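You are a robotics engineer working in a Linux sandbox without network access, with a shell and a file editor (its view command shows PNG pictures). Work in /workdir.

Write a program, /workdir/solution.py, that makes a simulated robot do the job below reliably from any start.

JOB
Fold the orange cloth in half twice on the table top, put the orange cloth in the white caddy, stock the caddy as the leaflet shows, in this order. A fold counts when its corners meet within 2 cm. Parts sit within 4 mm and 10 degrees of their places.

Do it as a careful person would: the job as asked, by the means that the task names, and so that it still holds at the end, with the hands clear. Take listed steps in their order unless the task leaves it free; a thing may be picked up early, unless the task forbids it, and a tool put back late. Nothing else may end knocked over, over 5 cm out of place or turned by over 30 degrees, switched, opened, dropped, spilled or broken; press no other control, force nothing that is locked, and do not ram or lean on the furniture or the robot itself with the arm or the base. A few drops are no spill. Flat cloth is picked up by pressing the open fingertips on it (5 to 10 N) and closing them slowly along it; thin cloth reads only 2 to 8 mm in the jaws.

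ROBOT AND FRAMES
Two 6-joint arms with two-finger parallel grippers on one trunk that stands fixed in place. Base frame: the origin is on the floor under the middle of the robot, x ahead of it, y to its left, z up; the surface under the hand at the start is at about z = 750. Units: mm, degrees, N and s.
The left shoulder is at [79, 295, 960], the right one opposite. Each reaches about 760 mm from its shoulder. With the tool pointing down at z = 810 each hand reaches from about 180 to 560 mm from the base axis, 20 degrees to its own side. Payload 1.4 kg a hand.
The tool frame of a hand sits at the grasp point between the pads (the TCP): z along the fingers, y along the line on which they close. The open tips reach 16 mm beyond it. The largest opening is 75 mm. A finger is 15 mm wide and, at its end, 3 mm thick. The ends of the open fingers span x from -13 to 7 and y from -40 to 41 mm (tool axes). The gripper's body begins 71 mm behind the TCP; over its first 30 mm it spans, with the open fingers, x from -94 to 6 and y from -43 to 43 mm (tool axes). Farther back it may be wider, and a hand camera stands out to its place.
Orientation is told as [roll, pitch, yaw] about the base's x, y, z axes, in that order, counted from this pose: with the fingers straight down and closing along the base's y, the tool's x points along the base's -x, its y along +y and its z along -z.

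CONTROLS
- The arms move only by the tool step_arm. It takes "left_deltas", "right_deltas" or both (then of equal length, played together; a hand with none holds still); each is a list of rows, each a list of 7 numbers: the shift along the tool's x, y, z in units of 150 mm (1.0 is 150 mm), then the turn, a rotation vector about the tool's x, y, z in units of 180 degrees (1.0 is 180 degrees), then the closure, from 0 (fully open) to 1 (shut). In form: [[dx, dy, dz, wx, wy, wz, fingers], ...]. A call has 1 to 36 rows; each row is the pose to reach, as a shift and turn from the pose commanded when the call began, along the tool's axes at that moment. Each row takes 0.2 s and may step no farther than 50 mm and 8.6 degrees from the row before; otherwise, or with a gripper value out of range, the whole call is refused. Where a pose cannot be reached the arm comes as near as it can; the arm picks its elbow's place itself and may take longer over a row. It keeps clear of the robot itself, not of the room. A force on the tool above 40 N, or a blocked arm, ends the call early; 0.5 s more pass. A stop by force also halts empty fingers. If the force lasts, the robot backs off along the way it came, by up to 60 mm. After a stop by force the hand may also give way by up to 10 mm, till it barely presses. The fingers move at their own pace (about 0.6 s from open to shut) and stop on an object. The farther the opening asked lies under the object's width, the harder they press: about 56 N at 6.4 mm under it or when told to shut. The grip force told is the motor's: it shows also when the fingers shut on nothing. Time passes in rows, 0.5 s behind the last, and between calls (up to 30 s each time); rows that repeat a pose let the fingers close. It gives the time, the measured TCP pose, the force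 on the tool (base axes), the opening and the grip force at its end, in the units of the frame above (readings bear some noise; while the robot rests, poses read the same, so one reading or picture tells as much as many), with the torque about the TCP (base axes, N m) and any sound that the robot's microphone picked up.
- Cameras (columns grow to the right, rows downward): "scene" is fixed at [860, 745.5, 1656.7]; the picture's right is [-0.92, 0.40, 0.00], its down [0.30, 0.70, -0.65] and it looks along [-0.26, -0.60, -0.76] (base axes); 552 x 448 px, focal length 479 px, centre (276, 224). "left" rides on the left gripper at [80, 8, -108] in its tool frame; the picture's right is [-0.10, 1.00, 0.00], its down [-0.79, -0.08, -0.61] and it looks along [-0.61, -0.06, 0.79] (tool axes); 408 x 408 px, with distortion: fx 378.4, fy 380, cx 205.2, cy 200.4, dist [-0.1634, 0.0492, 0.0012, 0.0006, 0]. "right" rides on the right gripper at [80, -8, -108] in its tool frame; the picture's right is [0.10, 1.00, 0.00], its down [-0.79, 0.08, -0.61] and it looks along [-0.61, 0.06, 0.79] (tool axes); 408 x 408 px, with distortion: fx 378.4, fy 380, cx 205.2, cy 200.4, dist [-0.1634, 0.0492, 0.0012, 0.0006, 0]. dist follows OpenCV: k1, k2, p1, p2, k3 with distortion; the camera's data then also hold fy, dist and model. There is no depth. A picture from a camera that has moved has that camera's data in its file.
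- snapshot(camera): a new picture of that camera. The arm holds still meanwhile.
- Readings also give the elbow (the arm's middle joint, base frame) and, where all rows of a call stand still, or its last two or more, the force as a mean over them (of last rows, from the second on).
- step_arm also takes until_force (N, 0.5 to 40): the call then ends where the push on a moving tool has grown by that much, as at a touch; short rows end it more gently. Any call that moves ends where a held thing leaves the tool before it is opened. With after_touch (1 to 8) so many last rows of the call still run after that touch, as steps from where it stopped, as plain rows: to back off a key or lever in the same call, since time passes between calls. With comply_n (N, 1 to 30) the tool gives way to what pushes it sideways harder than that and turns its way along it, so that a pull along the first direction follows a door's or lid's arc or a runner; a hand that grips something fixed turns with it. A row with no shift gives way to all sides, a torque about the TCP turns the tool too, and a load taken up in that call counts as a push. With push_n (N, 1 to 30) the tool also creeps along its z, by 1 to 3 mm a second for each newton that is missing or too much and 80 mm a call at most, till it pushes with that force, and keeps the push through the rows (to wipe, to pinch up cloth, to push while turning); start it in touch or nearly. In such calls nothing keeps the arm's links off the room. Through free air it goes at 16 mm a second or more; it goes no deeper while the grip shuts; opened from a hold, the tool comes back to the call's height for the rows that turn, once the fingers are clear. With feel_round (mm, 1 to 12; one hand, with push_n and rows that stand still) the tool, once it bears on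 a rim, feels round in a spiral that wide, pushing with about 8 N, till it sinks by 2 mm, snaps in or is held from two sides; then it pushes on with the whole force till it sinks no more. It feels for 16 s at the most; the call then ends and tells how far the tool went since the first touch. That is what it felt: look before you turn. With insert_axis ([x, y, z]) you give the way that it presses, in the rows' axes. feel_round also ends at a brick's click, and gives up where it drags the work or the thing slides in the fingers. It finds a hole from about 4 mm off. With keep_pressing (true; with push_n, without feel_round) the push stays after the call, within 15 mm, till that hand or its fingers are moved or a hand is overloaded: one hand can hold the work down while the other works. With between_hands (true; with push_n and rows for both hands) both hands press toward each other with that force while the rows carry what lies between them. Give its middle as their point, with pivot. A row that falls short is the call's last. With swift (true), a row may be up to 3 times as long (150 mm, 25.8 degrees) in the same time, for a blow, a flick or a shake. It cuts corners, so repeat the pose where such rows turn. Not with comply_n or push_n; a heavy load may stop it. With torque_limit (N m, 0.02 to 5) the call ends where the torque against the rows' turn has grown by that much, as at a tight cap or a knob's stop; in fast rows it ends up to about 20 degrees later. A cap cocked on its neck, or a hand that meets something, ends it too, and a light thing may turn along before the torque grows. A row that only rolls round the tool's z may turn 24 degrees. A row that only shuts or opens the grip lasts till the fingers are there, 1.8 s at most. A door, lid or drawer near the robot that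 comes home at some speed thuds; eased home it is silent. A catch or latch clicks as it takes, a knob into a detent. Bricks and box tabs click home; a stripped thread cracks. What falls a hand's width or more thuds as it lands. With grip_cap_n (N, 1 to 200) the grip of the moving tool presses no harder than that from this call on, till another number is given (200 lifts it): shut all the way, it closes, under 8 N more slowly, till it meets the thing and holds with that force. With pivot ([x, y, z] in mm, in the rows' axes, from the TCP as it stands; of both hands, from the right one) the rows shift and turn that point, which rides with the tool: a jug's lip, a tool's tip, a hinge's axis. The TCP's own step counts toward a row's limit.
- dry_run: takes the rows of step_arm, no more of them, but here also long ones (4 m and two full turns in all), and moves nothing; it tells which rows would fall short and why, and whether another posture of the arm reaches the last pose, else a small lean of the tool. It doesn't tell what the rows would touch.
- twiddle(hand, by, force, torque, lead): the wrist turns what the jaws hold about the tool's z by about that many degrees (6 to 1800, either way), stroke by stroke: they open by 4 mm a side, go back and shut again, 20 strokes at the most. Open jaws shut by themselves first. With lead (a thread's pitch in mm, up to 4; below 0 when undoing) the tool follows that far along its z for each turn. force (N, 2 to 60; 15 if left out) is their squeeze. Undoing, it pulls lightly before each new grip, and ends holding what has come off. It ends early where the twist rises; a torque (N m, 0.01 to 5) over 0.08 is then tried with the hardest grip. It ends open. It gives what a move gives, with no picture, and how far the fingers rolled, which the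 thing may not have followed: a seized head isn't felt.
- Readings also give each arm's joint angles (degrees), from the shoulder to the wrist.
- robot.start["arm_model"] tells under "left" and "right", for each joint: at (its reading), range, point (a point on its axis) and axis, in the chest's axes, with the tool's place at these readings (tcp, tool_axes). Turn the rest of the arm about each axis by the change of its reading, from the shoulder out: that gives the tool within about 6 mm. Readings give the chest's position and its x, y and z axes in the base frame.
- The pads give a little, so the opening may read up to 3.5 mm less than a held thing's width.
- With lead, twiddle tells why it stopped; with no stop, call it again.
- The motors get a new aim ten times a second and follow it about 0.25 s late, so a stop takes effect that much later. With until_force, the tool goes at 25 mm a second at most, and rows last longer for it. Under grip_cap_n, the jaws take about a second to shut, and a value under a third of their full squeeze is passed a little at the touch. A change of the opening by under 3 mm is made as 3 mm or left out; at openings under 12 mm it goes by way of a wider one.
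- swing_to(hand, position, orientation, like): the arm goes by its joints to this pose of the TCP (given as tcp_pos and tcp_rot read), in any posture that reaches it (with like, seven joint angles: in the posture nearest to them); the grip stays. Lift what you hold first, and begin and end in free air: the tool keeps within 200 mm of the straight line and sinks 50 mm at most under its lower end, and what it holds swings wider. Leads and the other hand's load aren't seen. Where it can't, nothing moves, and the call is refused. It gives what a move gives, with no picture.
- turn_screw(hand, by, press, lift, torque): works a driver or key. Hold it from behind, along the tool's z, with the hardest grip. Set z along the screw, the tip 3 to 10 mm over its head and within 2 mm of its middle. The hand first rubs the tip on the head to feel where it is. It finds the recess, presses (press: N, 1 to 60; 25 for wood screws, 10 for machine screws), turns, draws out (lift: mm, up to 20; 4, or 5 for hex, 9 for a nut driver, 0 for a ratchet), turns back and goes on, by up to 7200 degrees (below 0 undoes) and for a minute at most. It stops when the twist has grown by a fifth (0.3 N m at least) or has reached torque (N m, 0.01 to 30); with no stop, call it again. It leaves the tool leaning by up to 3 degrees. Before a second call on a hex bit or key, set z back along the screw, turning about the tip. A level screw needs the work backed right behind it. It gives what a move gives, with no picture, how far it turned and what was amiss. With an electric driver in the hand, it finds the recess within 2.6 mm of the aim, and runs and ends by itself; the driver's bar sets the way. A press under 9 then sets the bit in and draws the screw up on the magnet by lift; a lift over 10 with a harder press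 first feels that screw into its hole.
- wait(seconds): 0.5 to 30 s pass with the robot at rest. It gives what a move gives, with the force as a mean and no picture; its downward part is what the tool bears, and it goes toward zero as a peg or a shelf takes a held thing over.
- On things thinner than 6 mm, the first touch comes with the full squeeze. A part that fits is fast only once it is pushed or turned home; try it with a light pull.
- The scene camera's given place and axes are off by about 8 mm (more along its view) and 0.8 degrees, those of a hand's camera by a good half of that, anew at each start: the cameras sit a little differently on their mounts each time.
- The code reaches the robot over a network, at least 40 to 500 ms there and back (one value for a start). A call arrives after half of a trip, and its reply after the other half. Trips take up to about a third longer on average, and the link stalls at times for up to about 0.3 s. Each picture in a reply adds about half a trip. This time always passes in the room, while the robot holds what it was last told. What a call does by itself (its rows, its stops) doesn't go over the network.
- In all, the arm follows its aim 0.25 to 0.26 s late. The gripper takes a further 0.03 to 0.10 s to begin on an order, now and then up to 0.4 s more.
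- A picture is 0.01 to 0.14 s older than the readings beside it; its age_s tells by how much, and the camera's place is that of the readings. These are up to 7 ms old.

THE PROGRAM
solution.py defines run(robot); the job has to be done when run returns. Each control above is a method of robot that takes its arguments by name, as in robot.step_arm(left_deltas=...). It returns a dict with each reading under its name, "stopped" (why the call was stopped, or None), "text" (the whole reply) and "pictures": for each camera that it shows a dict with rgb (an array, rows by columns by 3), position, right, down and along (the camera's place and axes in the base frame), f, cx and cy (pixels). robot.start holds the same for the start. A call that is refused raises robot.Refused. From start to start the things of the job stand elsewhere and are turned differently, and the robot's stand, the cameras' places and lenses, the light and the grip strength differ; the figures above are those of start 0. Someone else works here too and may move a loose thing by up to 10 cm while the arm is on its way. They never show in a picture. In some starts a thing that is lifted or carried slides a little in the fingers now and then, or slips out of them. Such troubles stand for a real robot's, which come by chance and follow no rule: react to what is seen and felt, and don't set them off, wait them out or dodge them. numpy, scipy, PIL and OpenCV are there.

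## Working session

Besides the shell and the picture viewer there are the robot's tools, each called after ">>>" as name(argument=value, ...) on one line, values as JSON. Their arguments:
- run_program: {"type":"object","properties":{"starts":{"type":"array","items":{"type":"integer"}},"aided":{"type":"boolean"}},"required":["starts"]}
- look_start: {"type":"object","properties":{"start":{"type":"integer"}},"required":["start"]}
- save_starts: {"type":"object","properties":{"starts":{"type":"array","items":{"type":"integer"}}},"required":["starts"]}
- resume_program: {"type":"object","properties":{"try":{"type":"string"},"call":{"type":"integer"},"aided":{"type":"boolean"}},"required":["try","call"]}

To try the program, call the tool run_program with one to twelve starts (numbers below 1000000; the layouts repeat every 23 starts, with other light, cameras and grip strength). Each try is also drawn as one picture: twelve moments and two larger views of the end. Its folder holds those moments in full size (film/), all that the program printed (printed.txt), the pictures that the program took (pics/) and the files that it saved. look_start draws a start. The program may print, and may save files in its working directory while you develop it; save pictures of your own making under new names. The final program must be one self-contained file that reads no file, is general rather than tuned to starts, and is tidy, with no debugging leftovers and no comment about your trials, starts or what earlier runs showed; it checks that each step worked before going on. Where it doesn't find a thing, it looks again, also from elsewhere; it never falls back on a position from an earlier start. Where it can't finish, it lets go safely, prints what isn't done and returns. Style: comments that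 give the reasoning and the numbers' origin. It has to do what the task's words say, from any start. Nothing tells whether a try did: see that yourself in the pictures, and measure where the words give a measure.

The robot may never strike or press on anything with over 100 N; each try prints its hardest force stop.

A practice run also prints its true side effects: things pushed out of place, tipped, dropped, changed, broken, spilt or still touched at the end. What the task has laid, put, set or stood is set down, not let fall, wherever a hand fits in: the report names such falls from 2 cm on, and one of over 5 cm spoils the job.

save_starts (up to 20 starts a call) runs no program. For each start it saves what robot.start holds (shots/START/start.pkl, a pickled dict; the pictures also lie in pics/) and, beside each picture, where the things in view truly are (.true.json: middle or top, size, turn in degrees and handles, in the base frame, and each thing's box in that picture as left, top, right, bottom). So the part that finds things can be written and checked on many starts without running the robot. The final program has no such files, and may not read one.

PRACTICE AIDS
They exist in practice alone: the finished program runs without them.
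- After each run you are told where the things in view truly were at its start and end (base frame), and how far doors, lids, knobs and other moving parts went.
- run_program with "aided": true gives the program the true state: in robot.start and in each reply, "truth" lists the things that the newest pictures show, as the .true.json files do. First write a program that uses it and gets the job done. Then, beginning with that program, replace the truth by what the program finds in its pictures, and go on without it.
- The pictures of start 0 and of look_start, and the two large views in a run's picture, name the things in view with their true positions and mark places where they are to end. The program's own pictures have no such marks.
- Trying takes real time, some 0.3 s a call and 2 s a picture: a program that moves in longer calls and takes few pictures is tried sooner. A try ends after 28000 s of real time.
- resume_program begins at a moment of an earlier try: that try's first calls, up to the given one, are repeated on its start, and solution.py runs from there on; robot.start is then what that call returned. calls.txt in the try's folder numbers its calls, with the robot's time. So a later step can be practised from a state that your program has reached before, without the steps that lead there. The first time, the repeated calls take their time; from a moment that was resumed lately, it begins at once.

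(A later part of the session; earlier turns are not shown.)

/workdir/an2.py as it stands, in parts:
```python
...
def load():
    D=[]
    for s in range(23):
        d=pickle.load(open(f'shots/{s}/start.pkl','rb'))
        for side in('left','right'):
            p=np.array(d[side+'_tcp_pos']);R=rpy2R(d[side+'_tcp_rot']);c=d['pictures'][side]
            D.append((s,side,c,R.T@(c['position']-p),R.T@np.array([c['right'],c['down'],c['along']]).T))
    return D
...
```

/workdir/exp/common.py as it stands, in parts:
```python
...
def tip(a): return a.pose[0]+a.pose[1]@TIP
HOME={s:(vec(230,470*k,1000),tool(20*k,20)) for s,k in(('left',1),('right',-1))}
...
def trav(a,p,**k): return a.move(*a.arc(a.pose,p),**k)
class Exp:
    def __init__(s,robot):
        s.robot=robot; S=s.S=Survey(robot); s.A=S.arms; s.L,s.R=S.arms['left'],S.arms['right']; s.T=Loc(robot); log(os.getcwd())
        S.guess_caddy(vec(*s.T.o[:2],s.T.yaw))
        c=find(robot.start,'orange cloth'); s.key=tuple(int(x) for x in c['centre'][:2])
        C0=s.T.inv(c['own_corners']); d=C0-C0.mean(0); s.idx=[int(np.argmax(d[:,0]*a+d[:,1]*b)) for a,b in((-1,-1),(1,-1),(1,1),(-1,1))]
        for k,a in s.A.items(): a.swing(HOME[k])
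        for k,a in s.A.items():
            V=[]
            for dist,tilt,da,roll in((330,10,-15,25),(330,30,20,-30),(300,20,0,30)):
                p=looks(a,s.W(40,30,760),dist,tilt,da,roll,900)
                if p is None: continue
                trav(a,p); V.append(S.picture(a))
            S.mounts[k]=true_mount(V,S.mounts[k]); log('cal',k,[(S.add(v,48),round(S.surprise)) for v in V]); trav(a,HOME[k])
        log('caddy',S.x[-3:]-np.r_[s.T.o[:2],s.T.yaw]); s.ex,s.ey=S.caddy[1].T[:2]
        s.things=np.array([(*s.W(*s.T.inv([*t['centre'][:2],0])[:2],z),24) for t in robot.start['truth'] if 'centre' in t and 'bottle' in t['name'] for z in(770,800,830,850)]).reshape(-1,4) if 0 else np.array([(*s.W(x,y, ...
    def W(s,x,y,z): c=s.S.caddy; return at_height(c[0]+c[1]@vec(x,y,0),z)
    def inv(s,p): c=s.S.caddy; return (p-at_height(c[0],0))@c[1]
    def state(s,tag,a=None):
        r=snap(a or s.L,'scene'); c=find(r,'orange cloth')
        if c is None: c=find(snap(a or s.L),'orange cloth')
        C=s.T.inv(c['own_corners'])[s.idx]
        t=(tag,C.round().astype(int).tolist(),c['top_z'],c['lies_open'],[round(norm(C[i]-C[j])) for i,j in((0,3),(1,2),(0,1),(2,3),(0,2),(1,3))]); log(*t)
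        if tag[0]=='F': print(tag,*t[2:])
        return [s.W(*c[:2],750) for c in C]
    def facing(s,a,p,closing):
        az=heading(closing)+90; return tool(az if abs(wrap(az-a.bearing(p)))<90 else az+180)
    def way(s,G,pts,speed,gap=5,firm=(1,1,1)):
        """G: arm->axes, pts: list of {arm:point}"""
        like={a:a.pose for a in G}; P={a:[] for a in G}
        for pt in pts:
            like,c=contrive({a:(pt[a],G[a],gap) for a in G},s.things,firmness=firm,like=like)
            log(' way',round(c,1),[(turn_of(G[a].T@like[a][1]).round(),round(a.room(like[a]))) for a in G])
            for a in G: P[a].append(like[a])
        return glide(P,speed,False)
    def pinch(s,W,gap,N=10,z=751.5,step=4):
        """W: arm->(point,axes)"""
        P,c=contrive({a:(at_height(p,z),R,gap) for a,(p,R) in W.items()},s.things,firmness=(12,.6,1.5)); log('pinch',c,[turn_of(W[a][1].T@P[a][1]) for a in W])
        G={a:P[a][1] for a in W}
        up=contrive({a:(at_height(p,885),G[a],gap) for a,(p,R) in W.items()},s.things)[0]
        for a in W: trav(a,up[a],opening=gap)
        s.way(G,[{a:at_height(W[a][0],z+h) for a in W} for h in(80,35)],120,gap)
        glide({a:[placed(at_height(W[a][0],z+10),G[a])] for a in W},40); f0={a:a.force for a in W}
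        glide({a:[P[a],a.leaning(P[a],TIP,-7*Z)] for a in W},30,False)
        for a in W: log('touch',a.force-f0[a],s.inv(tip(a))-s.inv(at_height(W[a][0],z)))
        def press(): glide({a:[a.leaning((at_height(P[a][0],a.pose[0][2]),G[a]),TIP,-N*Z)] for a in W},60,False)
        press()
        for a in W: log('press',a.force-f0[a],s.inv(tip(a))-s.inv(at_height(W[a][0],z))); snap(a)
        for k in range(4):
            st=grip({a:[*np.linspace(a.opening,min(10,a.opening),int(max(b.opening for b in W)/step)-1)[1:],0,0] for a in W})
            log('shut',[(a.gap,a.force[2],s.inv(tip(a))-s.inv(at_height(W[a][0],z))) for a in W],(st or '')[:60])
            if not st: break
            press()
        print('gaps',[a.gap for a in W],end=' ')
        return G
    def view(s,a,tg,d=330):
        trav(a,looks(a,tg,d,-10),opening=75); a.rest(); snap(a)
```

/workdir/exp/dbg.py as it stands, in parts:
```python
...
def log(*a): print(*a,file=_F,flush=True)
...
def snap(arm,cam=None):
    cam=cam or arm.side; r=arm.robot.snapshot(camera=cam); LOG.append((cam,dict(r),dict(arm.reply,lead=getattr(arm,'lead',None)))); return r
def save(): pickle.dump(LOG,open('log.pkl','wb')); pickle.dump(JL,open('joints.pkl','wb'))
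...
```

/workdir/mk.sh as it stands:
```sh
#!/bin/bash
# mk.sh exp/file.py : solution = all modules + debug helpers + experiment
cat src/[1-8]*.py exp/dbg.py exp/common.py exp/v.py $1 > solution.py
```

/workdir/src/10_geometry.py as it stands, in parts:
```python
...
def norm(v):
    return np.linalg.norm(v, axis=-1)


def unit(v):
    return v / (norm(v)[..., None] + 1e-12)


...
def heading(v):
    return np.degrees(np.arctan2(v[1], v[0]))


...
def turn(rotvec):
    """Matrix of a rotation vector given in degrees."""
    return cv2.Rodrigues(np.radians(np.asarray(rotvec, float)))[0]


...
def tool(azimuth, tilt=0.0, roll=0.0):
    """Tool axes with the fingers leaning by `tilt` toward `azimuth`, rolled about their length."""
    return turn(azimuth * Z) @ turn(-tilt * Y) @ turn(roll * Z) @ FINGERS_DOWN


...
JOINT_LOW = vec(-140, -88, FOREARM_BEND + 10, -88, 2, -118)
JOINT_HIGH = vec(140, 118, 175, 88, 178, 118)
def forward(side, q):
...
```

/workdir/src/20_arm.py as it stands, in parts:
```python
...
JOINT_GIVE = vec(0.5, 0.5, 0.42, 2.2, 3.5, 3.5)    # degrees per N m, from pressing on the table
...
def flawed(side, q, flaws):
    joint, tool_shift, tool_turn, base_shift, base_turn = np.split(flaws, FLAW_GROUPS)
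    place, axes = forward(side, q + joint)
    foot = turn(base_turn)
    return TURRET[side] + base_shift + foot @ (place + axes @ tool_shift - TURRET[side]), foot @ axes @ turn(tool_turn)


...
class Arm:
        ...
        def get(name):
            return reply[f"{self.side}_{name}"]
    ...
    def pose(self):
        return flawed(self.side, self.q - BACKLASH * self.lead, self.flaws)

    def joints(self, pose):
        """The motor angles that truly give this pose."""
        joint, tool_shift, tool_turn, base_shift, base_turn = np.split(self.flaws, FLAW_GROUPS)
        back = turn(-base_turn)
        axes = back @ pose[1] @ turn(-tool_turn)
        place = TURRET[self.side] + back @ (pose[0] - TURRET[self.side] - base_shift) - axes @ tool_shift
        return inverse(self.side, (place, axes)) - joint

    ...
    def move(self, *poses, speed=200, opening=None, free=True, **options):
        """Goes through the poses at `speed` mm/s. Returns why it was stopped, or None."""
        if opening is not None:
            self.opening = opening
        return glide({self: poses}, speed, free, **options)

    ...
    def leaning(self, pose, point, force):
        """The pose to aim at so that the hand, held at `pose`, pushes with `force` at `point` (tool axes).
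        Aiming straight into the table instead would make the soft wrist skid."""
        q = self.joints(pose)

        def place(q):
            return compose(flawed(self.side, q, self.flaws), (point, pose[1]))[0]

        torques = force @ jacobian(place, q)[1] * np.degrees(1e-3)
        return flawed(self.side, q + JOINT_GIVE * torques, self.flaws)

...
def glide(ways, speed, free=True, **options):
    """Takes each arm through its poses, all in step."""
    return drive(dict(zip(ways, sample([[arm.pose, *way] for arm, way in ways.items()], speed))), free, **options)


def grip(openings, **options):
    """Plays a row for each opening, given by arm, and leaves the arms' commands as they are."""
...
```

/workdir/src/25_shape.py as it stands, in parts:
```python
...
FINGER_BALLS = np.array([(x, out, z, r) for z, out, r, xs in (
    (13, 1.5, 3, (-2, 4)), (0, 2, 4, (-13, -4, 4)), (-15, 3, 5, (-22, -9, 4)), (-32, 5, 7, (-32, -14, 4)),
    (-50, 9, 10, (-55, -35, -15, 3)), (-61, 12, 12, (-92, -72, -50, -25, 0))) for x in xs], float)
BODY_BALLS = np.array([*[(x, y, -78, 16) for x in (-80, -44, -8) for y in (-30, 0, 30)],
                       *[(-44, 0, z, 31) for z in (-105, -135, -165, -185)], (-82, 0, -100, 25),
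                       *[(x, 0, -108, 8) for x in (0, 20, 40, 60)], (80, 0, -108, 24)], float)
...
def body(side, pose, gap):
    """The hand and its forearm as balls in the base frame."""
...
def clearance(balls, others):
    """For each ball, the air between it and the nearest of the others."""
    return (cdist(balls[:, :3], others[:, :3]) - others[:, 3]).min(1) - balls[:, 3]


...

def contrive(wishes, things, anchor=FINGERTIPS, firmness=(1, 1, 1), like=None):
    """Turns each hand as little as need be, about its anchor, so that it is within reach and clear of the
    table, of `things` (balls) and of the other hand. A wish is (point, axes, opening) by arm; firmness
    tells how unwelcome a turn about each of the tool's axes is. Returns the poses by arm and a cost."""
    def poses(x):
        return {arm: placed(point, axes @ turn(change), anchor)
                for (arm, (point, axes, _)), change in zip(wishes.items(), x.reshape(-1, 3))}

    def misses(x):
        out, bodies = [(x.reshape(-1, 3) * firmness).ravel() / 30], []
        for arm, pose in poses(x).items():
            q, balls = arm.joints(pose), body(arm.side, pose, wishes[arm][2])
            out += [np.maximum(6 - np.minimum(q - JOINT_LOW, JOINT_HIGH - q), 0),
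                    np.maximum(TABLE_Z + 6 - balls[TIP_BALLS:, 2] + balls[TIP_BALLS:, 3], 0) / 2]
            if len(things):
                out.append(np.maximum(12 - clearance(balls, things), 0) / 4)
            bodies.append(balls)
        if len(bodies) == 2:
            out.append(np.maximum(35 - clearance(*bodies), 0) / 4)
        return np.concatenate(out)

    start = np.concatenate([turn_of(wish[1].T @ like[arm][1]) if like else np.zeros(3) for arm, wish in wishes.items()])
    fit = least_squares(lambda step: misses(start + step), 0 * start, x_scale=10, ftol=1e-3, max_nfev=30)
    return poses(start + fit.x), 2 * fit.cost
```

```bash
cd /workdir; cat > tmp/sc.py <<'E'
import pickle,glob,re
exec(open('src/10_geometry.py').read()+open('src/20_arm.py').read()+open('src/25_shape.py').read())
np.set_printoptions(suppress=True,precision=0)
for d in sorted(glob.glob('runs/013*'))+['runs/011_start19']:
    J=pickle.load(open(d+'/joints.pkl','rb')); L=[l for l in open(d+'/log.txt') if l.startswith('go ')]
    cur={}; out=[]
    for j,l in zip(J,L):
        cur[j['side']]=j['q']
        if len(cur)==2 and j['side']=='right':
            B={s:body(s,forward(s,q),20) for s,q in cur.items()}
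            D=cdist(B['left'][:,:3],B['right'][:,:3])-B['left'][:,3:]-B['right'][:,3]
            i,k=np.unravel_index(D.argmin(),D.shape)
            if D.min()<90: out.append(f"{'X' if 'would meet' in l else ''}{D.min():.0f}({i},{k})")
    print(d[5:],' '.join(out))
print(len(FINGER_BALLS)*2,len(BODY_BALLS))
E
python3 tmp/sc.py
```

```text
013_start0 34(58,42) 36(58,42) 36(58,42) X34(58,42) X33(58,42) 37(58,42) 38(58,42) X31(58,42) 39(58,42)
013_start1 42(58,42) X37(58,42) X38(58,53) X38(58,53) 44(58,53) 42(58,53) 34(58,42) 34(58,42)
013_start12 37(58,42) 37(58,42) 35(58,42) 39(58,42) 36(58,42) 40(58,42) 40(58,42) 63(58,42) 52(58,42)
013_start18 46(58,53) X45(58,53) X39(58,53) X41(58,53) 25(58,53) X27(58,53) X29(58,53) 46(58,42) 53(58,42)
013_start19 X26(58,53) X22(58,53) X23(58,53) X20(58,53) X20(58,53) X21(58,53) 38(58,42) 31(58,42)
013_start2 36(58,30) 34(58,30) 37(58,30) 36(58,30) 36(58,30) 37(58,30) 31(58,42) 28(58,42)
013_start8 X33(58,53) X33(58,53) X34(58,53) X37(58,53)
013_start9 38(58,30) 43(58,30) 40(58,30) 36(58,30) 38(58,30) 34(58,30) 29(58,42) 28(58,30) 27(58,42)
011_start19 27(59,30) 25(46,30) 19(46,30) 22(46,30) X19(46,53) X20(46,30) 23(46,31)
40 19
```

```bash
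cd /workdir; python3 - <<'E'
s=open('src/25_shape.py').read()
s=s.replace("            bodies.append(balls)\n","            bodies.append(body(arm.side, forward(arm.side, q), 0))\n")
s=s.replace("            out.append(np.maximum(35 - clearance(*bodies), 0) / 4)","            # The robot goes by its readings, and refuses moves from about 45 mm on.\n            out.append(np.maximum(55 - clearance(*bodies), 0) / 4)")
s=s.replace("firmness=(1, 1, 1), like=None","firmness=(1, 1, 1), like=None, spare=6").replace("np.maximum(6 - np.minimum(q","np.maximum(spare - np.minimum(q")
open('src/25_shape.py','w').write(s)
s=open('src/20_arm.py').read()
s=s.replace("return flawed(self.side, q + JOINT_GIVE * torques, self.flaws)","return flawed(self.side, np.clip(q + JOINT_GIVE * torques, JOINT_LOW, JOINT_HIGH), self.flaws)")
open('src/20_arm.py','w').write(s)
s=open('exp/common.py').read()
s=s.replace("s.things=np.array([(*s.W(*s.T.inv([*t['centre'][:2],0])[:2],z),24) for t in robot.start['truth'] if 'centre' in t and 'bottle' in t['name'] for z in(770,800,830,850)]).reshape(-1,4) if 0 else np.array([(*s.W(x,y,z),22) for x in(465,) for y in(-110,-70,-30,10) for z in(770,800,830,850)])",
"s.things=np.array([(*s.W(*s.T.inv([*t['centre'][:2],0])[:2],z),19) for t in robot.start['truth'] if t['name'] in('sealed blue spray','small refill bottle','small water bottle','orange funnel','neck brush') for z in np.linspace(765,max(765,2*t['centre'][2]-756-15),4)])")
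s=s.replace("firmness=(12,.6,1.5))","firmness=(12,.6,4),spare=10)")
s=s.replace("class Exp:","START=int(os.getcwd().split('start')[-1]) if 'start' in os.getcwd() else int(os.environ.get('K',0))\nclass Exp:")
s=s.replace("print(tag,*t[2:])","print(tag,*t[2:],end=' | ')").replace("print('gaps',[a.gap for a in W],end=' ')","print([a.gap for a in W],end=' ')")
s=s.replace("if tag[0]=='F'","s.C=C\n        if tag[0]=='F'")
open('exp/common.py','w').write(s)
E
cat > exp/e9.py <<'E'
def run(robot):
  try:
    E=Exp(robot); W=E.W; L,Rt=E.L,E.R; V=VAR[START//23%len(VAR)]; kind,way,g2,off,N2,lean=V; print(V,end=' '); ex,ey=E.ex,E.ey
    NL,NR,FR,FL=E.state('start')
    if kind=='P':
        p=(NL+NR)/2+ey*22; G=E.pinch({L:(p,E.facing(L,p,ex))},40); back=E.inv((NL+FL+NR+FR)/4)[1]+100
        E.way(G,[{L:p+Z*12-ey*s} for s in(5,back)],60); grip({L:[20,40]}); E.way(G,[{L:p+Z*80-ey*back}],80); trav(L,HOME['left'])
        C=E.state('pulled'); NL,NR=C[3]-unit(FL-NL)*243,C[2]-unit(FR-NR)*246; FL,FR=C[3],C[2]
    ml,mr=(NL+FL)/2,(NR+FR)/2; u=unit(mr-ml); v=np.cross(Z,u); g=34; sg=1 if way=='far' else -1
    P={L:ml+u*18 if kind=='P' else ml+u*(g/2+8)-v*sg*(28 if sg>0 else 12), Rt:mr-u*18}
    G=E.pinch({L:(P[L],tool(heading(-u)) if kind=='P' else E.facing(L,P[L],u)),Rt:(P[Rt],E.facing(Rt,P[Rt],v))},g)
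    mid=E.inv((P[L]+P[Rt])/2); half=(P[Rt]-P[L])@u/2
    def go(prof,speed): return E.way(G,[{a:W(mid[0]+s*(half-1),y,750+z) for a,s in((L,-1),(Rt,1))} for y,z in prof],speed)
    if sg>0:
        go([(mid[1],30),(mid[1]/2-100,135),(-200,135),(-200,100)],100); E.state('hang'); go([(-150,95),(-100,60),(-55,22),(-15,12)],80)
    else:
        go([(mid[1],30),(mid[1]+20,135),(45,135)],100); E.state('hang'); go([(35,105),(-10,82),(-55,55),(-95,22),(-120,12)],80)
    E.state('laid')
    grip({a:[28,28] for a in G}); E.way(G,[{a:tip(a)+Z*z for a in G} for z in(40,125)],80,28)
    trav(Rt,HOME['right']); NL,NR,FR,FL=E.state('F1'); a=L; E.view(a,(NL+NR)/2+ey*sg*60,300)
    l,r=(NL+FL)/2,(NR+FR)/2; u=unit(r-l); v=np.cross(Z,u); n=norm(r-l)
    o=(NL if sg>0 else FL); o=l+v*((o-l)@v)+v*sg*(120-off); s0=n/2-(0 if lean else 12)
    p=o+u*s0; G=E.pinch({a:(p,E.facing(a,p,u))},g2,N2,754,5); R0=G[a]
    def go(prof,speed):
        P=[]; like={a:a.pose}
        for s,z,t in prof: like=contrive({a:(o+u*s+Z*z,turn(t*v)@R0,8)},E.things,like=like)[0]; P.append(like[a])
        glide({a:P},speed,False)
    E.state('pinched'); go([(s0,30,0),(s0,125,0),(30,125,0)],100); E.state('hang'); go([(40,100,0),(85,82,lean*.3),(130,55,lean*.7),(170,22,lean),(190,12,lean)],80)
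    E.state('laid'); snap(a)
    grip({a:[24,24]}); a.move((a.pose[0]-a.pose[1][:,2]*35+Z*10,a.pose[1]),speed=50); E.way(G,[{a:tip(a)+Z*90}],80,g2); C=E.state('F2'); E.view(a,np.mean(C,0)+u*50,260)
  finally: save()
E
cat > exp/v.py <<'E'
VAR=[('Q','far',70,60,11,0),('Q','far',70,35,11,40),('Q','near',60,60,18,40),('Q','near',60,35,18,0),('P','far',70,35,11,0),('P','far',70,60,11,40),('P','near',60,35,18,40),('P','near',60,60,18,0)]
E
./mk.sh exp/e9.py; for k in 0 2 4 6; do K=$((k*23)) python3 fake.py 8 2>&1 | tail -1;  echo $(grep -E 'pinch ' tmp/fk/log.txt | sed 's/array//g') $(grep way tmp/fk/log.txt | awk '{print $2}' | tr '\n' ' '); done; python3 -c "print([8+23*k for k in range(8)])"
```

```text
('Q', 'far', 70, 60, 11, 0) [74.9, 74.9] F1 776.0 0.97 [242, 246, 248, 215, 338, 334] | [74.9] F2 776.0 0.97 [242, 246, 248, 215, 338, 334] | time 92.10000000000002
pinch 0.6000326872404511 [([ 0.9, -15.3, -2.1]), ([-0.2, -8.3, -2.7])] pinch 3.3527219221496505e-05 [([-0. , -0.3, 0. ])] 0.0 0.0 0.0 0.0 0.0 0.0 0.0 0.0 0.0 0.0 0.1 0.1 0.0 0.0 0.1
('Q', 'near', 60, 60, 18, 40) [74.9, 74.9] F1 776.0 0.97 [242, 246, 248, 215, 338, 334] | [74.9] F2 776.0 0.97 [242, 246, 248, 215, 338, 334] | time 96.50000000000001
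pinch 1.1836334521146488 [([ 1.3, -35.7, -0.1]), ([-0.6, -8.5, -2.2])] pinch 0.27895959369889584 [([ -0. , -26.4, -0. ])] 0.0 0.0 0.0 0.0 0.0 0.0 0.0 0.0 0.0 0.0 0.0 0.0 0.0 0.0 0.0
('P', 'far', 70, 35, 11, 0) [74.9] [74.9, 74.9] F1 776.0 0.97 [242, 246, 248, 215, 338, 334] | [74.9] F2 776.0 0.97 [242, 246, 248, 215, 338, 334] | time 116.70000000000002
pinch 0.0 [([0., 0., 0.])] pinch 54.624119526921405 [([ 11.2, -13.3, 24.3]), ([-4.9, -9.9, 30.6])] pinch 0.013976249250252879 [([-0. , -5.9, 0. ])] 0.0 0.0 0.0 0.0 0.0 0.0 0.0 0.0 0.0 0.0 0.0 0.0 0.0 0.0 0.0 0.0 0.0 0.0 0.0 0.0
('P', 'near', 60, 35, 18, 40) [74.9] [74.9, 74.9] F1 776.0 0.97 [242, 246, 248, 215, 338, 334] | [74.9] F2 776.0 0.97 [242, 246, 248, 215, 338, 334] | time 118.3
pinch 0.0 [([0., 0., 0.])] pinch 54.624119526921405 [([ 11.2, -13.3, 24.3]), ([-4.9, -9.9, 30.6])] pinch 0.17461789867687577 [([ -0. , -20.9, 0. ])] 0.0 0.0 0.0 0.0 0.0 0.0 0.0 0.0 0.1 0.3 0.2 0.0 0.0 0.0 0.0 0.0 0.0 0.0 0.0 0.0
[8, 31, 54, 77, 100, 123, 146, 169]
```

>>> run_program(starts=[8,31,54,77,100,123,146,169], aided=true)

```text
start 8: the program ran to its end; ended at 122 s after 63 calls; force stops 0; side effects: none; picture: runs/014_start8/film.png
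truly, at the start (base frame, mm): orange cloth middle [515.0, 10.0, 754.0], its own corners [[518.0, 184.0, 754.0], [340.0, 11.0, 753.0], [523.0, -154.0, 753.0], [674.0, -1.0, 753.0]], 97% lying open; table top top [885.0, -34.0, 750.0], turned -45.0 degrees; white caddy top [723.0, 210.0, 754.0], turned -135.0 degrees; sealed blue spray middle [287.0, -175.0, 814.0], turned -39.0 degrees; small refill bottle middle [338.0, -135.0, 800.0], turned -66.0 degrees; small water bottle middle [273.0, -100.0, 800.0], turned 128.0 degrees; orange funnel middle [458.0, -160.0, 781.0], turned -48.0 degrees; neck brush middle [340.0, -220.0, 812.0], turned -39.0 degrees; kit board middle [313.0, -150.0, 769.0], turned -129.0 degrees; wiping cloth middle [429.0, -343.0, 760.0], its own corners [[440.0, -290.0, 753.0], [548.0, -319.0, 753.0], [481.0, -387.0, 760.0], [297.0, -335.0, 767.0]], 65% lying open; sponge middle [580.0, -169.0, 766.0]; small funnel middle [665.0, -78.0, 784.0], turned -45.0 degrees; label middle [635.0, -333.0, 751.0], turned -45.0 degrees
truly, at the end (base frame, mm): orange cloth middle [469.0, 22.0, 764.0], its own corners [[473.0, 102.0, 770.0], [471.0, 89.0, 753.0], [507.0, 101.0, 753.0], [453.0, 106.0, 759.0]], 29% lying open; table top top [885.0, -34.0, 750.0], turned -45.0 degrees; white caddy top [723.0, 210.0, 754.0], turned -135.0 degrees; small water bottle middle [273.0, -100.0, 800.0], turned 128.0 degrees; orange funnel middle [458.0, -160.0, 781.0], turned -48.0 degrees; kit board middle [313.0, -150.0, 769.0], turned -129.0 degrees; wiping cloth middle [429.0, -343.0, 760.0], its own corners [[440.0, -290.0, 753.0], [548.0, -319.0, 753.0], [481.0, -387.0, 760.0], [297.0, -335.0, 767.0]], 65% lying open; small funnel middle [665.0,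 -78.0, 784.0], turned -45.0 degrees; sponge middle [580.0, -169.0, 766.0]; bottle carton lid middle [569.0, -527.0, 878.0], turned to -0.0 degrees (shut 0.0, open 150.0); white caddy middle [743.0, 191.0, 768.0], turned -135.0 degrees; bottle carton middle [576.0, -519.0, 814.0], turned -45.0 degrees; black spray button middle [740.0, -172.0, 863.0], slid to -0.0 (shut 0.0, open 6.0); sprayer middle [740.0, -172.0, 806.0], turned -5.0 degrees; spray bottle middle [740.0, -172.0, 798.0], turned -5.0 degrees
truly, parts that move: bottle carton lid turns from 0 (shut) to 150 (open) degrees: -0 at the start, -0 to -0 on the way, -0 at the end; black spray button slides from 0 (shut) to 6 (open) mm: -0 at the start, -0 to -0 on the way, -0 at the end; white spray button slides from 0 (shut) to 6 (open) mm: -0 at the start, -0 to -0 on the way, -0 at the end
('Q', 'far', 70, 60, 11, 0) [3.6, 4.0] F1 781.0 0.53 [54, 27, 247, 241, 270, 216] | [9.0] F2 790.0 0.29 [23, 38, 21, 55, 38, 25] |

start 31: the program ran to its end; ended at 114 s after 63 calls; force stops 0; side effects: none; picture: runs/014_start31/film.png
truly, at the start (base frame, mm): orange cloth middle [515.0, 10.0, 754.0], its own corners [[518.0, 184.0, 754.0], [340.0, 11.0, 753.0], [523.0, -154.0, 753.0], [674.0, -1.0, 753.0]], 97% lying open; table top top [885.0, -34.0, 750.0], turned -45.0 degrees; white caddy top [723.0, 210.0, 754.0], turned -135.0 degrees; sealed blue spray middle [287.0, -175.0, 814.0], turned -39.0 degrees; small refill bottle middle [338.0, -135.0, 800.0], turned -66.0 degrees; small water bottle middle [273.0, -100.0, 800.0], turned 128.0 degrees; orange funnel middle [458.0, -160.0, 781.0], turned -48.0 degrees; neck brush middle [340.0, -220.0, 812.0], turned -39.0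 degrees; kit board middle [313.0, -150.0, 769.0], turned -129.0 degrees; wiping cloth middle [429.0, -343.0, 760.0], its own corners [[439.0, -290.0, 753.0], [548.0, -319.0, 753.0], [480.0, -387.0, 760.0], [297.0, -335.0, 767.0]], 65% lying open; sponge middle [580.0, -170.0, 766.0]; label middle [635.0, -333.0, 751.0], turned -45.0 degrees; label middle [659.0, -309.0, 751.0], turned -45.0 degrees; small funnel middle [665.0, -78.0, 784.0], turned -45.0 degrees; label backing card middle [665.0, -339.0, 750.0], turned -45.0 degrees; bottle carton middle [576.0, -520.0, 814.0], turned -45.0 degrees
truly, at the end (base frame, mm): orange cloth middle [487.0, 15.0, 763.0], its own corners [[532.0, 83.0, 770.0], [485.0, 80.0, 753.0], [527.0, 64.0, 753.0], [528.0, 97.0, 753.0]], 30% lying open; table top top [885.0, -34.0, 750.0], turned -45.0 degrees; sealed blue spray middle [287.0, -175.0, 814.0], turned -39.0 degrees; small refill bottle middle [338.0, -135.0, 800.0], turned -66.0 degrees; small water bottle middle [273.0, -100.0, 800.0], turned 128.0 degrees; orange funnel middle [460.0, -164.0, 781.0], turned -47.0 degrees; kit board middle [313.0, -150.0, 769.0], turned -129.0 degrees; small funnel middle [665.0, -78.0, 784.0], turned -45.0 degrees; sponge middle [580.0, -170.0, 766.0]; wiping cloth middle [429.0, -343.0, 760.0], its own corners [[439.0, -290.0, 753.0], [548.0, -319.0, 753.0], [480.0, -387.0, 760.0], [297.0, -335.0, 767.0]], 65% lying open; bottle carton lid middle [569.0, -527.0, 878.0], turned to -0.0 degrees (shut 0.0, open 150.0); white caddy middle [743.0, 190.0, 768.0], turned -135.0 degrees; dust cap middle [740.0, -172.0, 862.0], turned -5.0 degrees; black spray button middle [740.0, -172.0, 863.0], slid to -0.0 (shut 0.0, open 6.0); sprayer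 middle [740.0, -172.0, 806.0], turned -5.0 degrees; bottle carton middle [576.0, -520.0, 814.0], turned -45.0 degrees
truly, parts that move: black spray button slides from 0 (shut) to 6 (open) mm: -0 at the start, -0 to -0 on the way, -0 at the end; white spray button slides from 0 (shut) to 6 (open) mm: -0 at the start, -0 to -0 on the way, -0 at the end; bottle carton lid turns from 0 (shut) to 150 (open) degrees: -0 at the start, -0 to -0 on the way, -0 at the end
('Q', 'far', 70, 35, 11, 40) [3.6, 3.9] F1 782.0 0.51 [47, 22, 247, 242, 265, 222] | [8.4] F2 785.0 0.3 [22, 45, 50, 33, 26, 46] |

start 54: the program ran to its end; ended at 110 s after 63 calls; force stops 0; side effects: none; picture: runs/014_start54/film.png
truly, at the start (base frame, mm): orange cloth middle [515.0, 10.0, 754.0], its own corners [[518.0, 184.0, 754.0], [340.0, 11.0, 753.0], [523.0, -154.0, 753.0], [674.0, -1.0, 753.0]], 97% lying open; table top top [885.0, -34.0, 750.0], turned -45.0 degrees; white caddy top [723.0, 210.0, 754.0], turned -135.0 degrees; sealed blue spray middle [287.0, -175.0, 814.0], turned -39.0 degrees; small refill bottle middle [338.0, -135.0, 800.0], turned -66.0 degrees; small water bottle middle [273.0, -100.0, 800.0], turned 128.0 degrees; orange funnel middle [458.0, -160.0, 781.0], turned -48.0 degrees; neck brush middle [340.0, -220.0, 812.0], turned -39.0 degrees; wiping cloth middle [429.0, -343.0, 760.0], its own corners [[440.0, -290.0, 753.0], [548.0, -319.0, 753.0], [481.0, -387.0, 760.0], [297.0, -335.0, 767.0]], 65% lying open; bottle carton lid middle [569.0, -527.0, 878.0], turned to -0.0 degrees (shut 0.0, open 150.0); kit board middle [313.0, -150.0, 769.0], turned -129.0 degrees; bottle carton middle [576.0, -519.0, 814.0], turned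 -45.0 degrees
truly, at the end (base frame, mm): orange cloth middle [466.0, 41.0, 768.0], its own corners [[541.0, 56.0, 760.0], [532.0, 40.0, 771.0], [547.0, 13.0, 759.0], [542.0, 23.0, 764.0]], 28% lying open; table top top [885.0, -34.0, 750.0], turned -45.0 degrees; white caddy top [723.0, 210.0, 754.0], turned -135.0 degrees; sealed blue spray middle [287.0, -175.0, 814.0], turned -39.0 degrees; small water bottle middle [273.0, -100.0, 800.0], turned 128.0 degrees; orange funnel middle [458.0, -160.0, 781.0], turned -48.0 degrees; kit board middle [313.0, -150.0, 769.0], turned -129.0 degrees; small funnel middle [665.0, -78.0, 784.0], turned -45.0 degrees; sponge middle [580.0, -169.0, 766.0]; wiping cloth middle [429.0, -343.0, 760.0], its own corners [[440.0, -290.0, 753.0], [548.0, -319.0, 753.0], [481.0, -387.0, 760.0], [297.0, -335.0, 767.0]], 65% lying open; bottle carton lid middle [569.0, -527.0, 878.0], turned to -0.0 degrees (shut 0.0, open 150.0); black spray button middle [740.0, -172.0, 863.0], slid to -0.0 (shut 0.0, open 6.0); sprayer middle [740.0, -172.0, 806.0], turned -5.0 degrees; white caddy middle [743.0, 191.0, 768.0], turned -135.0 degrees; spray bottle middle [740.0, -172.0, 798.0], turned -5.0 degrees; bottle carton middle [576.0, -519.0, 814.0], turned -45.0 degrees
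truly, parts that move: bottle carton lid turns from 0 (shut) to 150 (open) degrees: -0 at the start, -0 to -0 on the way, -0 at the end; black spray button slides from 0 (shut) to 6 (open) mm: -0 at the start, -0 to -0 on the way, -0 at the end; white spray button slides from 0 (shut) to 6 (open) mm: -0 at the start, -0 to -0 on the way, -0 at the end
('Q', 'near', 60, 60, 18, 40) [3.4, 4.0] F1 771.0 0.53 [70, 66, 243, 239, 258, 243] | [10.6] F2 793.0 0.28 [33, 33, 21, 12, 43, 21] |

start 77: the program ran to its end; ended at 127 s after 67 calls; force stops 0; side effects: none; picture: runs/014_start77/film.png
truly, at the start (base frame, mm): orange cloth middle [515.0, 10.0, 754.0], its own corners [[518.0, 184.0, 754.0], [340.0, 11.0, 753.0], [523.0, -154.0, 753.0], [674.0, -1.0, 753.0]], 97% lying open; table top top [885.0, -34.0, 750.0], turned -45.0 degrees; white caddy top [723.0, 210.0, 754.0], turned -135.0 degrees; sealed blue spray middle [287.0, -175.0, 814.0], turned -39.0 degrees; small refill bottle middle [338.0, -135.0, 800.0], turned -66.0 degrees; small water bottle middle [273.0, -100.0, 800.0], turned 128.0 degrees; orange funnel middle [458.0, -160.0, 781.0], turned -48.0 degrees; neck brush middle [340.0, -220.0, 812.0], turned -39.0 degrees; kit board middle [313.0, -150.0, 769.0], turned -129.0 degrees; wiping cloth middle [429.0, -343.0, 760.0], its own corners [[439.0, -290.0, 753.0], [548.0, -319.0, 753.0], [480.0, -387.0, 760.0], [297.0, -335.0, 767.0]], 65% lying open; sponge middle [580.0, -170.0, 766.0]; label middle [635.0, -333.0, 751.0], turned -45.0 degrees; label middle [659.0, -309.0, 751.0], turned -45.0 degrees; bottle carton lid middle [569.0, -527.0, 878.0], turned to -0.0 degrees (shut 0.0, open 150.0); small funnel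 middle [665.0, -78.0, 784.0], turned -45.0 degrees; label backing card middle [665.0, -339.0, 750.0], turned -45.0 degrees
truly, at the end (base frame, mm): orange cloth middle [447.0, 51.0, 762.0], its own corners [[512.0, 98.0, 760.0], [512.0, 88.0, 758.0], [527.0, 65.0, 757.0], [538.0, 48.0, 754.0]], 31% lying open; table top top [885.0, -34.0, 750.0], turned -45.0 degrees; white caddy top [723.0, 210.0, 754.0], turned -135.0 degrees; sealed blue spray middle [287.0, -175.0, 814.0], turned -39.0 degrees; small water bottle middle [273.0, -100.0, 800.0], turned 128.0 degrees; orange funnel middle [458.0, -160.0, 781.0], turned -48.0 degrees; kit board middle [313.0, -150.0, 769.0], turned -129.0 degrees; small funnel middle [665.0, -78.0, 784.0], turned -45.0 degrees; sponge middle [580.0, -170.0, 766.0]; wiping cloth middle [429.0, -343.0, 760.0], its own corners [[439.0, -290.0, 753.0], [548.0, -319.0, 753.0], [480.0, -387.0, 760.0], [297.0, -335.0, 767.0]], 65% lying open; bottle carton lid middle [569.0, -527.0, 878.0], turned to -0.0 degrees (shut 0.0, open 150.0); white caddy middle [743.0, 190.0, 768.0], turned -135.0 degrees; black spray button middle [740.0, -172.0, 863.0], slid to -0.0 (shut 0.0, open 6.0); sprayer middle [740.0, -172.0, 806.0], turned -5.0 degrees; bottle carton middle [576.0, -520.0, 814.0], turned -45.0 degrees; spray bottle middle [740.0, -172.0, 798.0], turned -5.0 degrees
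truly, parts that move: bottle carton lid turns from 0 (shut) to 150 (open) degrees: -0 at the start, -0 to -0 on the way, -0 at the end; black spray button slides from 0 (shut) to 6 (open) mm: -0 at the start, -0 to -0 on the way, -0 at the end; white spray button slides from 0 (shut) to 6 (open) mm: -0 at the start, -0 to -0 on the way, -0 at the end
('Q', 'near', 60, 35, 18, 0) [3.4, 3.9] F1 774.0 0.56 [51, 14, 249, 241, 258, 234] | [7.8] F2 786.0 0.31 [57, 27, 10, 20, 36, 48] |

start 100: the program ran to its end; ended at 141 s after 75 calls; force stops 0; side effects: none; picture: runs/014_start100/film.png
truly, at the start (base frame, mm): orange cloth middle [515.0, 10.0, 754.0], its own corners [[518.0, 184.0, 754.0], [340.0, 11.0, 753.0], [523.0, -154.0, 753.0], [674.0, -1.0, 753.0]], 97% lying open; table top top [885.0, -34.0, 750.0], turned -45.0 degrees; white caddy top [723.0, 210.0, 754.0], turned -135.0 degrees; sealed blue spray middle [287.0, -175.0, 814.0], turned -39.0 degrees; small refill bottle middle [338.0, -135.0, 800.0], turned -66.0 degrees; small water bottle middle [273.0, -100.0, 800.0], turned 128.0 degrees; orange funnel middle [458.0, -160.0, 781.0], turned -48.0 degrees; neck brush middle [340.0, -220.0, 812.0], turned -39.0 degrees; kit board middle [313.0, -150.0, 769.0], turned -129.0 degrees; wiping cloth middle [429.0, -343.0, 760.0], its own corners [[439.0, -290.0, 753.0], [548.0, -319.0, 753.0], [480.0, -387.0, 760.0], [297.0, -335.0, 767.0]], 65% lying open; sponge middle [580.0, -170.0, 766.0]; label middle [635.0, -333.0, 751.0], turned -45.0 degrees; small funnel middle [665.0, -78.0, 784.0], turned -45.0 degrees; label middle [659.0, -309.0, 751.0], turned -45.0 degrees; dust cap middle [740.0, -172.0, 862.0],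 turned -5.0 degrees; bottle carton lid middle [569.0, -527.0, 878.0], turned to -0.0 degrees (shut 0.0, open 150.0)
truly, at the end (base frame, mm): orange cloth middle [442.0, -8.0, 767.0], its own corners [[433.0, 48.0, 753.0], [408.0, -19.0, 753.0], [499.0, 8.0, 753.0], [443.0, 27.0, 753.0]], 29% lying open; table top top [885.0, -34.0, 750.0], turned -45.0 degrees; white caddy top [723.0, 210.0, 754.0], turned -135.0 degrees; sealed blue spray middle [287.0, -175.0, 814.0], turned -39.0 degrees; small refill bottle middle [338.0, -135.0, 800.0], turned -66.0 degrees; small water bottle middle [273.0, -100.0, 800.0], turned 128.0 degrees; orange funnel middle [458.0, -160.0, 781.0], turned -48.0 degrees; neck brush middle [340.0, -220.0, 812.0], turned -39.0 degrees; kit board middle [313.0, -150.0, 769.0], turned -129.0 degrees; sponge middle [580.0, -170.0, 766.0]; wiping cloth middle [429.0, -343.0, 760.0], its own corners [[439.0, -290.0, 753.0], [548.0, -319.0, 753.0], [480.0, -387.0, 760.0], [297.0, -335.0, 767.0]], 65% lying open; small funnel middle [665.0, -78.0, 784.0], turned -45.0 degrees; bottle carton lid middle [569.0, -527.0, 878.0], turned to -0.0 degrees (shut 0.0, open 150.0); bottle carton middle [576.0, -520.0, 814.0], turned -45.0 degrees; sprayer middle [740.0, -172.0, 806.0], turned -5.0 degrees; spray bottle middle [740.0, -172.0, 798.0], turned -5.0 degrees
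truly, parts that move: bottle carton lid turns from 0 (shut) to 150 (open) degrees: -0 at the start, -0 to -0 on the way, -0 at the end; black spray button slides from 0 (shut) to 6 (open) mm: -0 at the start, -0 to -0 on the way, -0 at the end
('P', 'far', 70, 35, 11, 0) [3.8] [3.8, 3.2] F1 773.0 0.5 [19, 7, 244, 241, 244, 242] | [10.0] F2 910.0 0.16 [25, 86, 75, 61, 77, 55] |

start 123: the program ran to its end; ended at 174 s after 77 calls; force stops 0; side effects: none; picture: runs/014_start123/film.png
truly, at the start (base frame, mm): orange cloth middle [515.0, 10.0, 754.0], its own corners [[518.0, 184.0, 754.0], [340.0, 11.0, 753.0], [523.0, -154.0, 753.0], [674.0, -1.0, 753.0]], 97% lying open; table top top [885.0, -34.0, 750.0], turned -45.0 degrees; white caddy top [723.0, 210.0, 754.0], turned -135.0 degrees; sealed blue spray middle [287.0, -175.0, 814.0], turned -39.0 degrees; small refill bottle middle [338.0, -135.0, 800.0], turned -66.0 degrees; small water bottle middle [273.0, -100.0, 800.0], turned 128.0 degrees; orange funnel middle [458.0, -160.0, 781.0], turned -48.0 degrees; neck brush middle [340.0, -220.0, 812.0], turned -39.0 degrees; kit board middle [313.0, -150.0, 769.0], turned -129.0 degrees; wiping cloth middle [429.0, -343.0, 760.0], its own corners [[440.0, -290.0, 753.0], [548.0, -319.0, 753.0], [481.0, -387.0, 760.0], [297.0, -335.0, 767.0]], 65% lying open; sponge middle [580.0, -169.0, 766.0]; small funnel middle [665.0, -78.0, 784.0], turned -45.0 degrees; label middle [635.0, -333.0, 751.0], turned -45.0 degrees
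truly, at the end (base frame, mm): orange cloth middle [345.0, -46.0, 769.0], its own corners [[286.0, 25.0, 709.0], [308.0, -123.0, 759.0], [312.0, -85.0, 763.0], [405.0, -93.0, 753.0]], 30% lying open; table top top [885.0, -34.0, 750.0], turned -45.0 degrees; white caddy top [723.0, 210.0, 754.0], turned -135.0 degrees; sealed blue spray middle [287.0, -175.0, 814.0], turned -39.0 degrees; small refill bottle middle [338.0, -135.0, 800.0], turned -66.0 degrees; small water bottle middle [273.0, -100.0, 800.0], turned 128.0 degrees; orange funnel middle [458.0, -160.0, 781.0], turned -48.0 degrees; neck brush middle [340.0, -220.0, 812.0], turned -39.0 degrees; kit board middle [313.0, -150.0, 769.0], turned -129.0 degrees; wiping cloth middle [429.0, -343.0, 760.0], its own corners [[440.0, -290.0, 753.0], [548.0, -319.0, 753.0], [481.0, -387.0, 760.0], [297.0, -335.0, 767.0]], 65% lying open; sponge middle [580.0, -169.0, 766.0]; bottle carton lid middle [569.0, -527.0, 878.0], turned to -0.0 degrees (shut 0.0, open 150.0); bottle carton middle [576.0, -519.0, 814.0], turned -45.0 degrees; small funnel middle [665.0, -78.0, 784.0], turned -45.0 degrees
truly, parts that move: bottle carton lid turns from 0 (shut) to 150 (open) degrees: -0 at the start, -0 to -0 on the way, -0 at the end; black spray button slides from 0 (shut) to 6 (open) mm: -0 at the start, -0 to -0 on the way, -0 at the end; white spray button slides from 0 (shut) to 6 (open) mm: -0 at the start, -0 to -0 on the way, -0 at the end
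('P', 'far', 70, 60, 11, 40) [3.5] [0.0, 3.5] F1 780.0 0.48 [168, 42, 195, 201, 161, 223] | [13.0] F2 921.0 0.2 [177, 43, 140, 110, 126, 91] |

start 146: the program ran to its end; ended at 139 s after 75 calls; force stops 0; side effects: none; picture: runs/014_start146/film.png
truly, at the start (base frame, mm): orange cloth middle [515.0, 10.0, 754.0], its own corners [[518.0, 184.0, 754.0], [340.0, 11.0, 753.0], [523.0, -154.0, 753.0], [674.0, -1.0, 753.0]], 97% lying open; table top top [885.0, -34.0, 750.0], turned -45.0 degrees; white caddy top [723.0, 210.0, 754.0], turned -135.0 degrees; sealed blue spray middle [287.0, -175.0, 814.0], turned -39.0 degrees; small refill bottle middle [338.0, -135.0, 800.0], turned -66.0 degrees; small water bottle middle [273.0, -100.0, 800.0], turned 128.0 degrees; orange funnel middle [458.0, -160.0, 781.0], turned -48.0 degrees; neck brush middle [340.0, -220.0, 812.0], turned -39.0 degrees; kit board middle [313.0, -150.0, 769.0], turned -129.0 degrees; wiping cloth middle [429.0, -343.0, 760.0], its own corners [[440.0, -290.0, 753.0], [548.0, -319.0, 753.0], [481.0, -387.0, 760.0], [297.0, -335.0, 767.0]], 65% lying open; sponge middle [580.0, -169.0, 766.0]; small funnel middle [665.0, -78.0, 784.0], turned -45.0 degrees; label middle [635.0, -333.0, 751.0], turned -45.0 degrees
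truly, at the end (base frame, mm): orange cloth middle [410.0, -86.0, 769.0], its own corners [[374.0, 21.0, 753.0], [417.0, -125.0, 757.0], [399.0, -104.0, 753.0], [455.0, -51.0, 753.0]], 30% lying open; table top top [885.0, -34.0, 750.0], turned -45.0 degrees; white caddy top [723.0, 210.0, 754.0], turned -135.0 degrees; sealed blue spray middle [285.0, -176.0, 814.0], turned -39.0 degrees; small refill bottle middle [336.0, -137.0, 800.0], turned -66.0 degrees; small water bottle middle [272.0, -101.0, 800.0], turned 127.0 degrees; orange funnel middle [458.0, -160.0, 781.0], turned -48.0 degrees; neck brush middle [338.0, -223.0, 812.0], turned -39.0 degrees; kit board middle [311.0, -152.0, 769.0], turned -130.0 degrees; sponge middle [580.0, -169.0, 766.0]; wiping cloth middle [429.0, -343.0, 760.0], its own corners [[440.0, -290.0, 753.0], [548.0, -319.0, 753.0], [481.0, -387.0, 760.0], [297.0, -335.0, 767.0]], 65% lying open; small funnel middle [665.0, -78.0, 784.0], turned -45.0 degrees; bottle carton lid middle [569.0, -527.0, 878.0], turned to -0.0 degrees (shut 0.0, open 150.0); bottle carton middle [576.0, -519.0, 814.0], turned -45.0 degrees; black spray button middle [740.0, -172.0, 863.0], slid to -0.0 (shut 0.0, open 6.0); sprayer middle [740.0, -172.0, 806.0], turned -5.0 degrees
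truly, parts that move: bottle carton lid turns from 0 (shut) to 150 (open) degrees: -0 at the start, -0 to -0 on the way, -0 at the end; black spray button slides from 0 (shut) to 6 (open) mm: -0 at the start, -0 to -0 on the way, -0 at the end; white spray button slides from 0 (shut) to 6 (open) mm: -0 at the start, -0 to -0 on the way, -0 at the end
('P', 'near', 60, 35, 18, 40) [3.7] [0.5, 2.7] F1 793.0 0.51 [231, 38, 171, 227, 177, 190] | [8.7] F2 804.0 0.3 [108, 28, 152, 77, 127, 83] |

start 169: the program ran to its end; ended at 160 s after 77 calls; force stops 0; side effects: none; picture: runs/014_start169/film.png
truly, at the start (base frame, mm): orange cloth middle [515.0, 10.0, 754.0], its own corners [[518.0, 184.0, 754.0], [340.0, 11.0, 753.0], [523.0, -154.0, 753.0], [674.0, -1.0, 753.0]], 97% lying open; table top top [885.0, -34.0, 750.0], turned -45.0 degrees; white caddy top [723.0, 210.0, 754.0], turned -135.0 degrees; sealed blue spray middle [287.0, -175.0, 814.0], turned -39.0 degrees; small refill bottle middle [338.0, -135.0, 800.0], turned -66.0 degrees; small water bottle middle [273.0, -100.0, 800.0], turned 128.0 degrees; orange funnel middle [458.0, -160.0, 781.0], turned -48.0 degrees; neck brush middle [340.0, -220.0, 812.0], turned -39.0 degrees; kit board middle [313.0, -150.0, 769.0], turned -129.0 degrees; wiping cloth middle [429.0, -343.0, 760.0], its own corners [[439.0, -290.0, 753.0], [548.0, -319.0, 753.0], [480.0, -387.0, 760.0], [297.0, -335.0, 767.0]], 65% lying open; sponge middle [580.0, -170.0, 766.0]; label middle [635.0, -333.0, 751.0], turned -45.0 degrees; label middle [659.0, -309.0, 751.0], turned -45.0 degrees; bottle carton lid middle [569.0, -527.0, 878.0], turned to -0.0 degrees (shut 0.0, open 150.0);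 small funnel middle [665.0, -78.0, 784.0], turned -45.0 degrees; label backing card middle [665.0, -339.0, 750.0], turned -45.0 degrees
truly, at the end (base frame, mm): orange cloth middle [401.0, -115.0, 771.0], its own corners [[445.0, -41.0, 753.0], [357.0, -148.0, 761.0], [367.0, -159.0, 759.0], [496.0, -97.0, 753.0]], 29% lying open; table top top [885.0, -34.0, 750.0], turned -45.0 degrees; white caddy top [723.0, 210.0, 754.0], turned -135.0 degrees; sealed blue spray middle [278.0, -187.0, 814.0], turned -45.0 degrees; small refill bottle middle [332.0, -153.0, 800.0], turned -71.0 degrees; small water bottle middle [272.0, -110.0, 800.0], turned 122.0 degrees; orange funnel middle [459.0, -186.0, 765.0], turned -9.0 degrees; kit board middle [307.0, -165.0, 769.0], turned -135.0 degrees; sponge middle [580.0, -170.0, 766.0]; wiping cloth middle [429.0, -343.0, 760.0], its own corners [[439.0, -290.0, 753.0], [548.0, -319.0, 753.0], [480.0, -387.0, 760.0], [297.0, -335.0, 767.0]], 65% lying open; small funnel middle [665.0, -78.0, 784.0], turned -45.0 degrees; bottle carton lid middle [569.0, -527.0, 878.0], turned to -0.0 degrees (shut 0.0, open 150.0); bottle carton middle [576.0, -520.0, 814.0], turned -45.0 degrees; black spray button middle [740.0, -172.0, 863.0], slid to -0.0 (shut 0.0, open 6.0); label middle [635.0, -333.0, 751.0], turned -45.0 degrees; sprayer middle [740.0, -172.0, 806.0], turned -5.0 degrees
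truly, parts that move: bottle carton lid turns from 0 (shut) to 150 (open) degrees: -0 at the start, -0 to -0 on the way, -0 at the end; black spray button slides from 0 (shut) to 6 (open) mm: -0 at the start, -0 to -0 on the way, -0 at the end; white spray button slides from 0 (shut) to 6 (open) mm: -0 at the start, -0 to -0 on the way, -0 at the end
('P', 'near', 60, 60, 18, 0) [3.9] [0.0, 3.6] F1 796.0 0.45 [230, 42, 130, 219, 129, 177] | [8.6] F2 810.0 0.29 [76, 15, 139, 143, 142, 148] |
```

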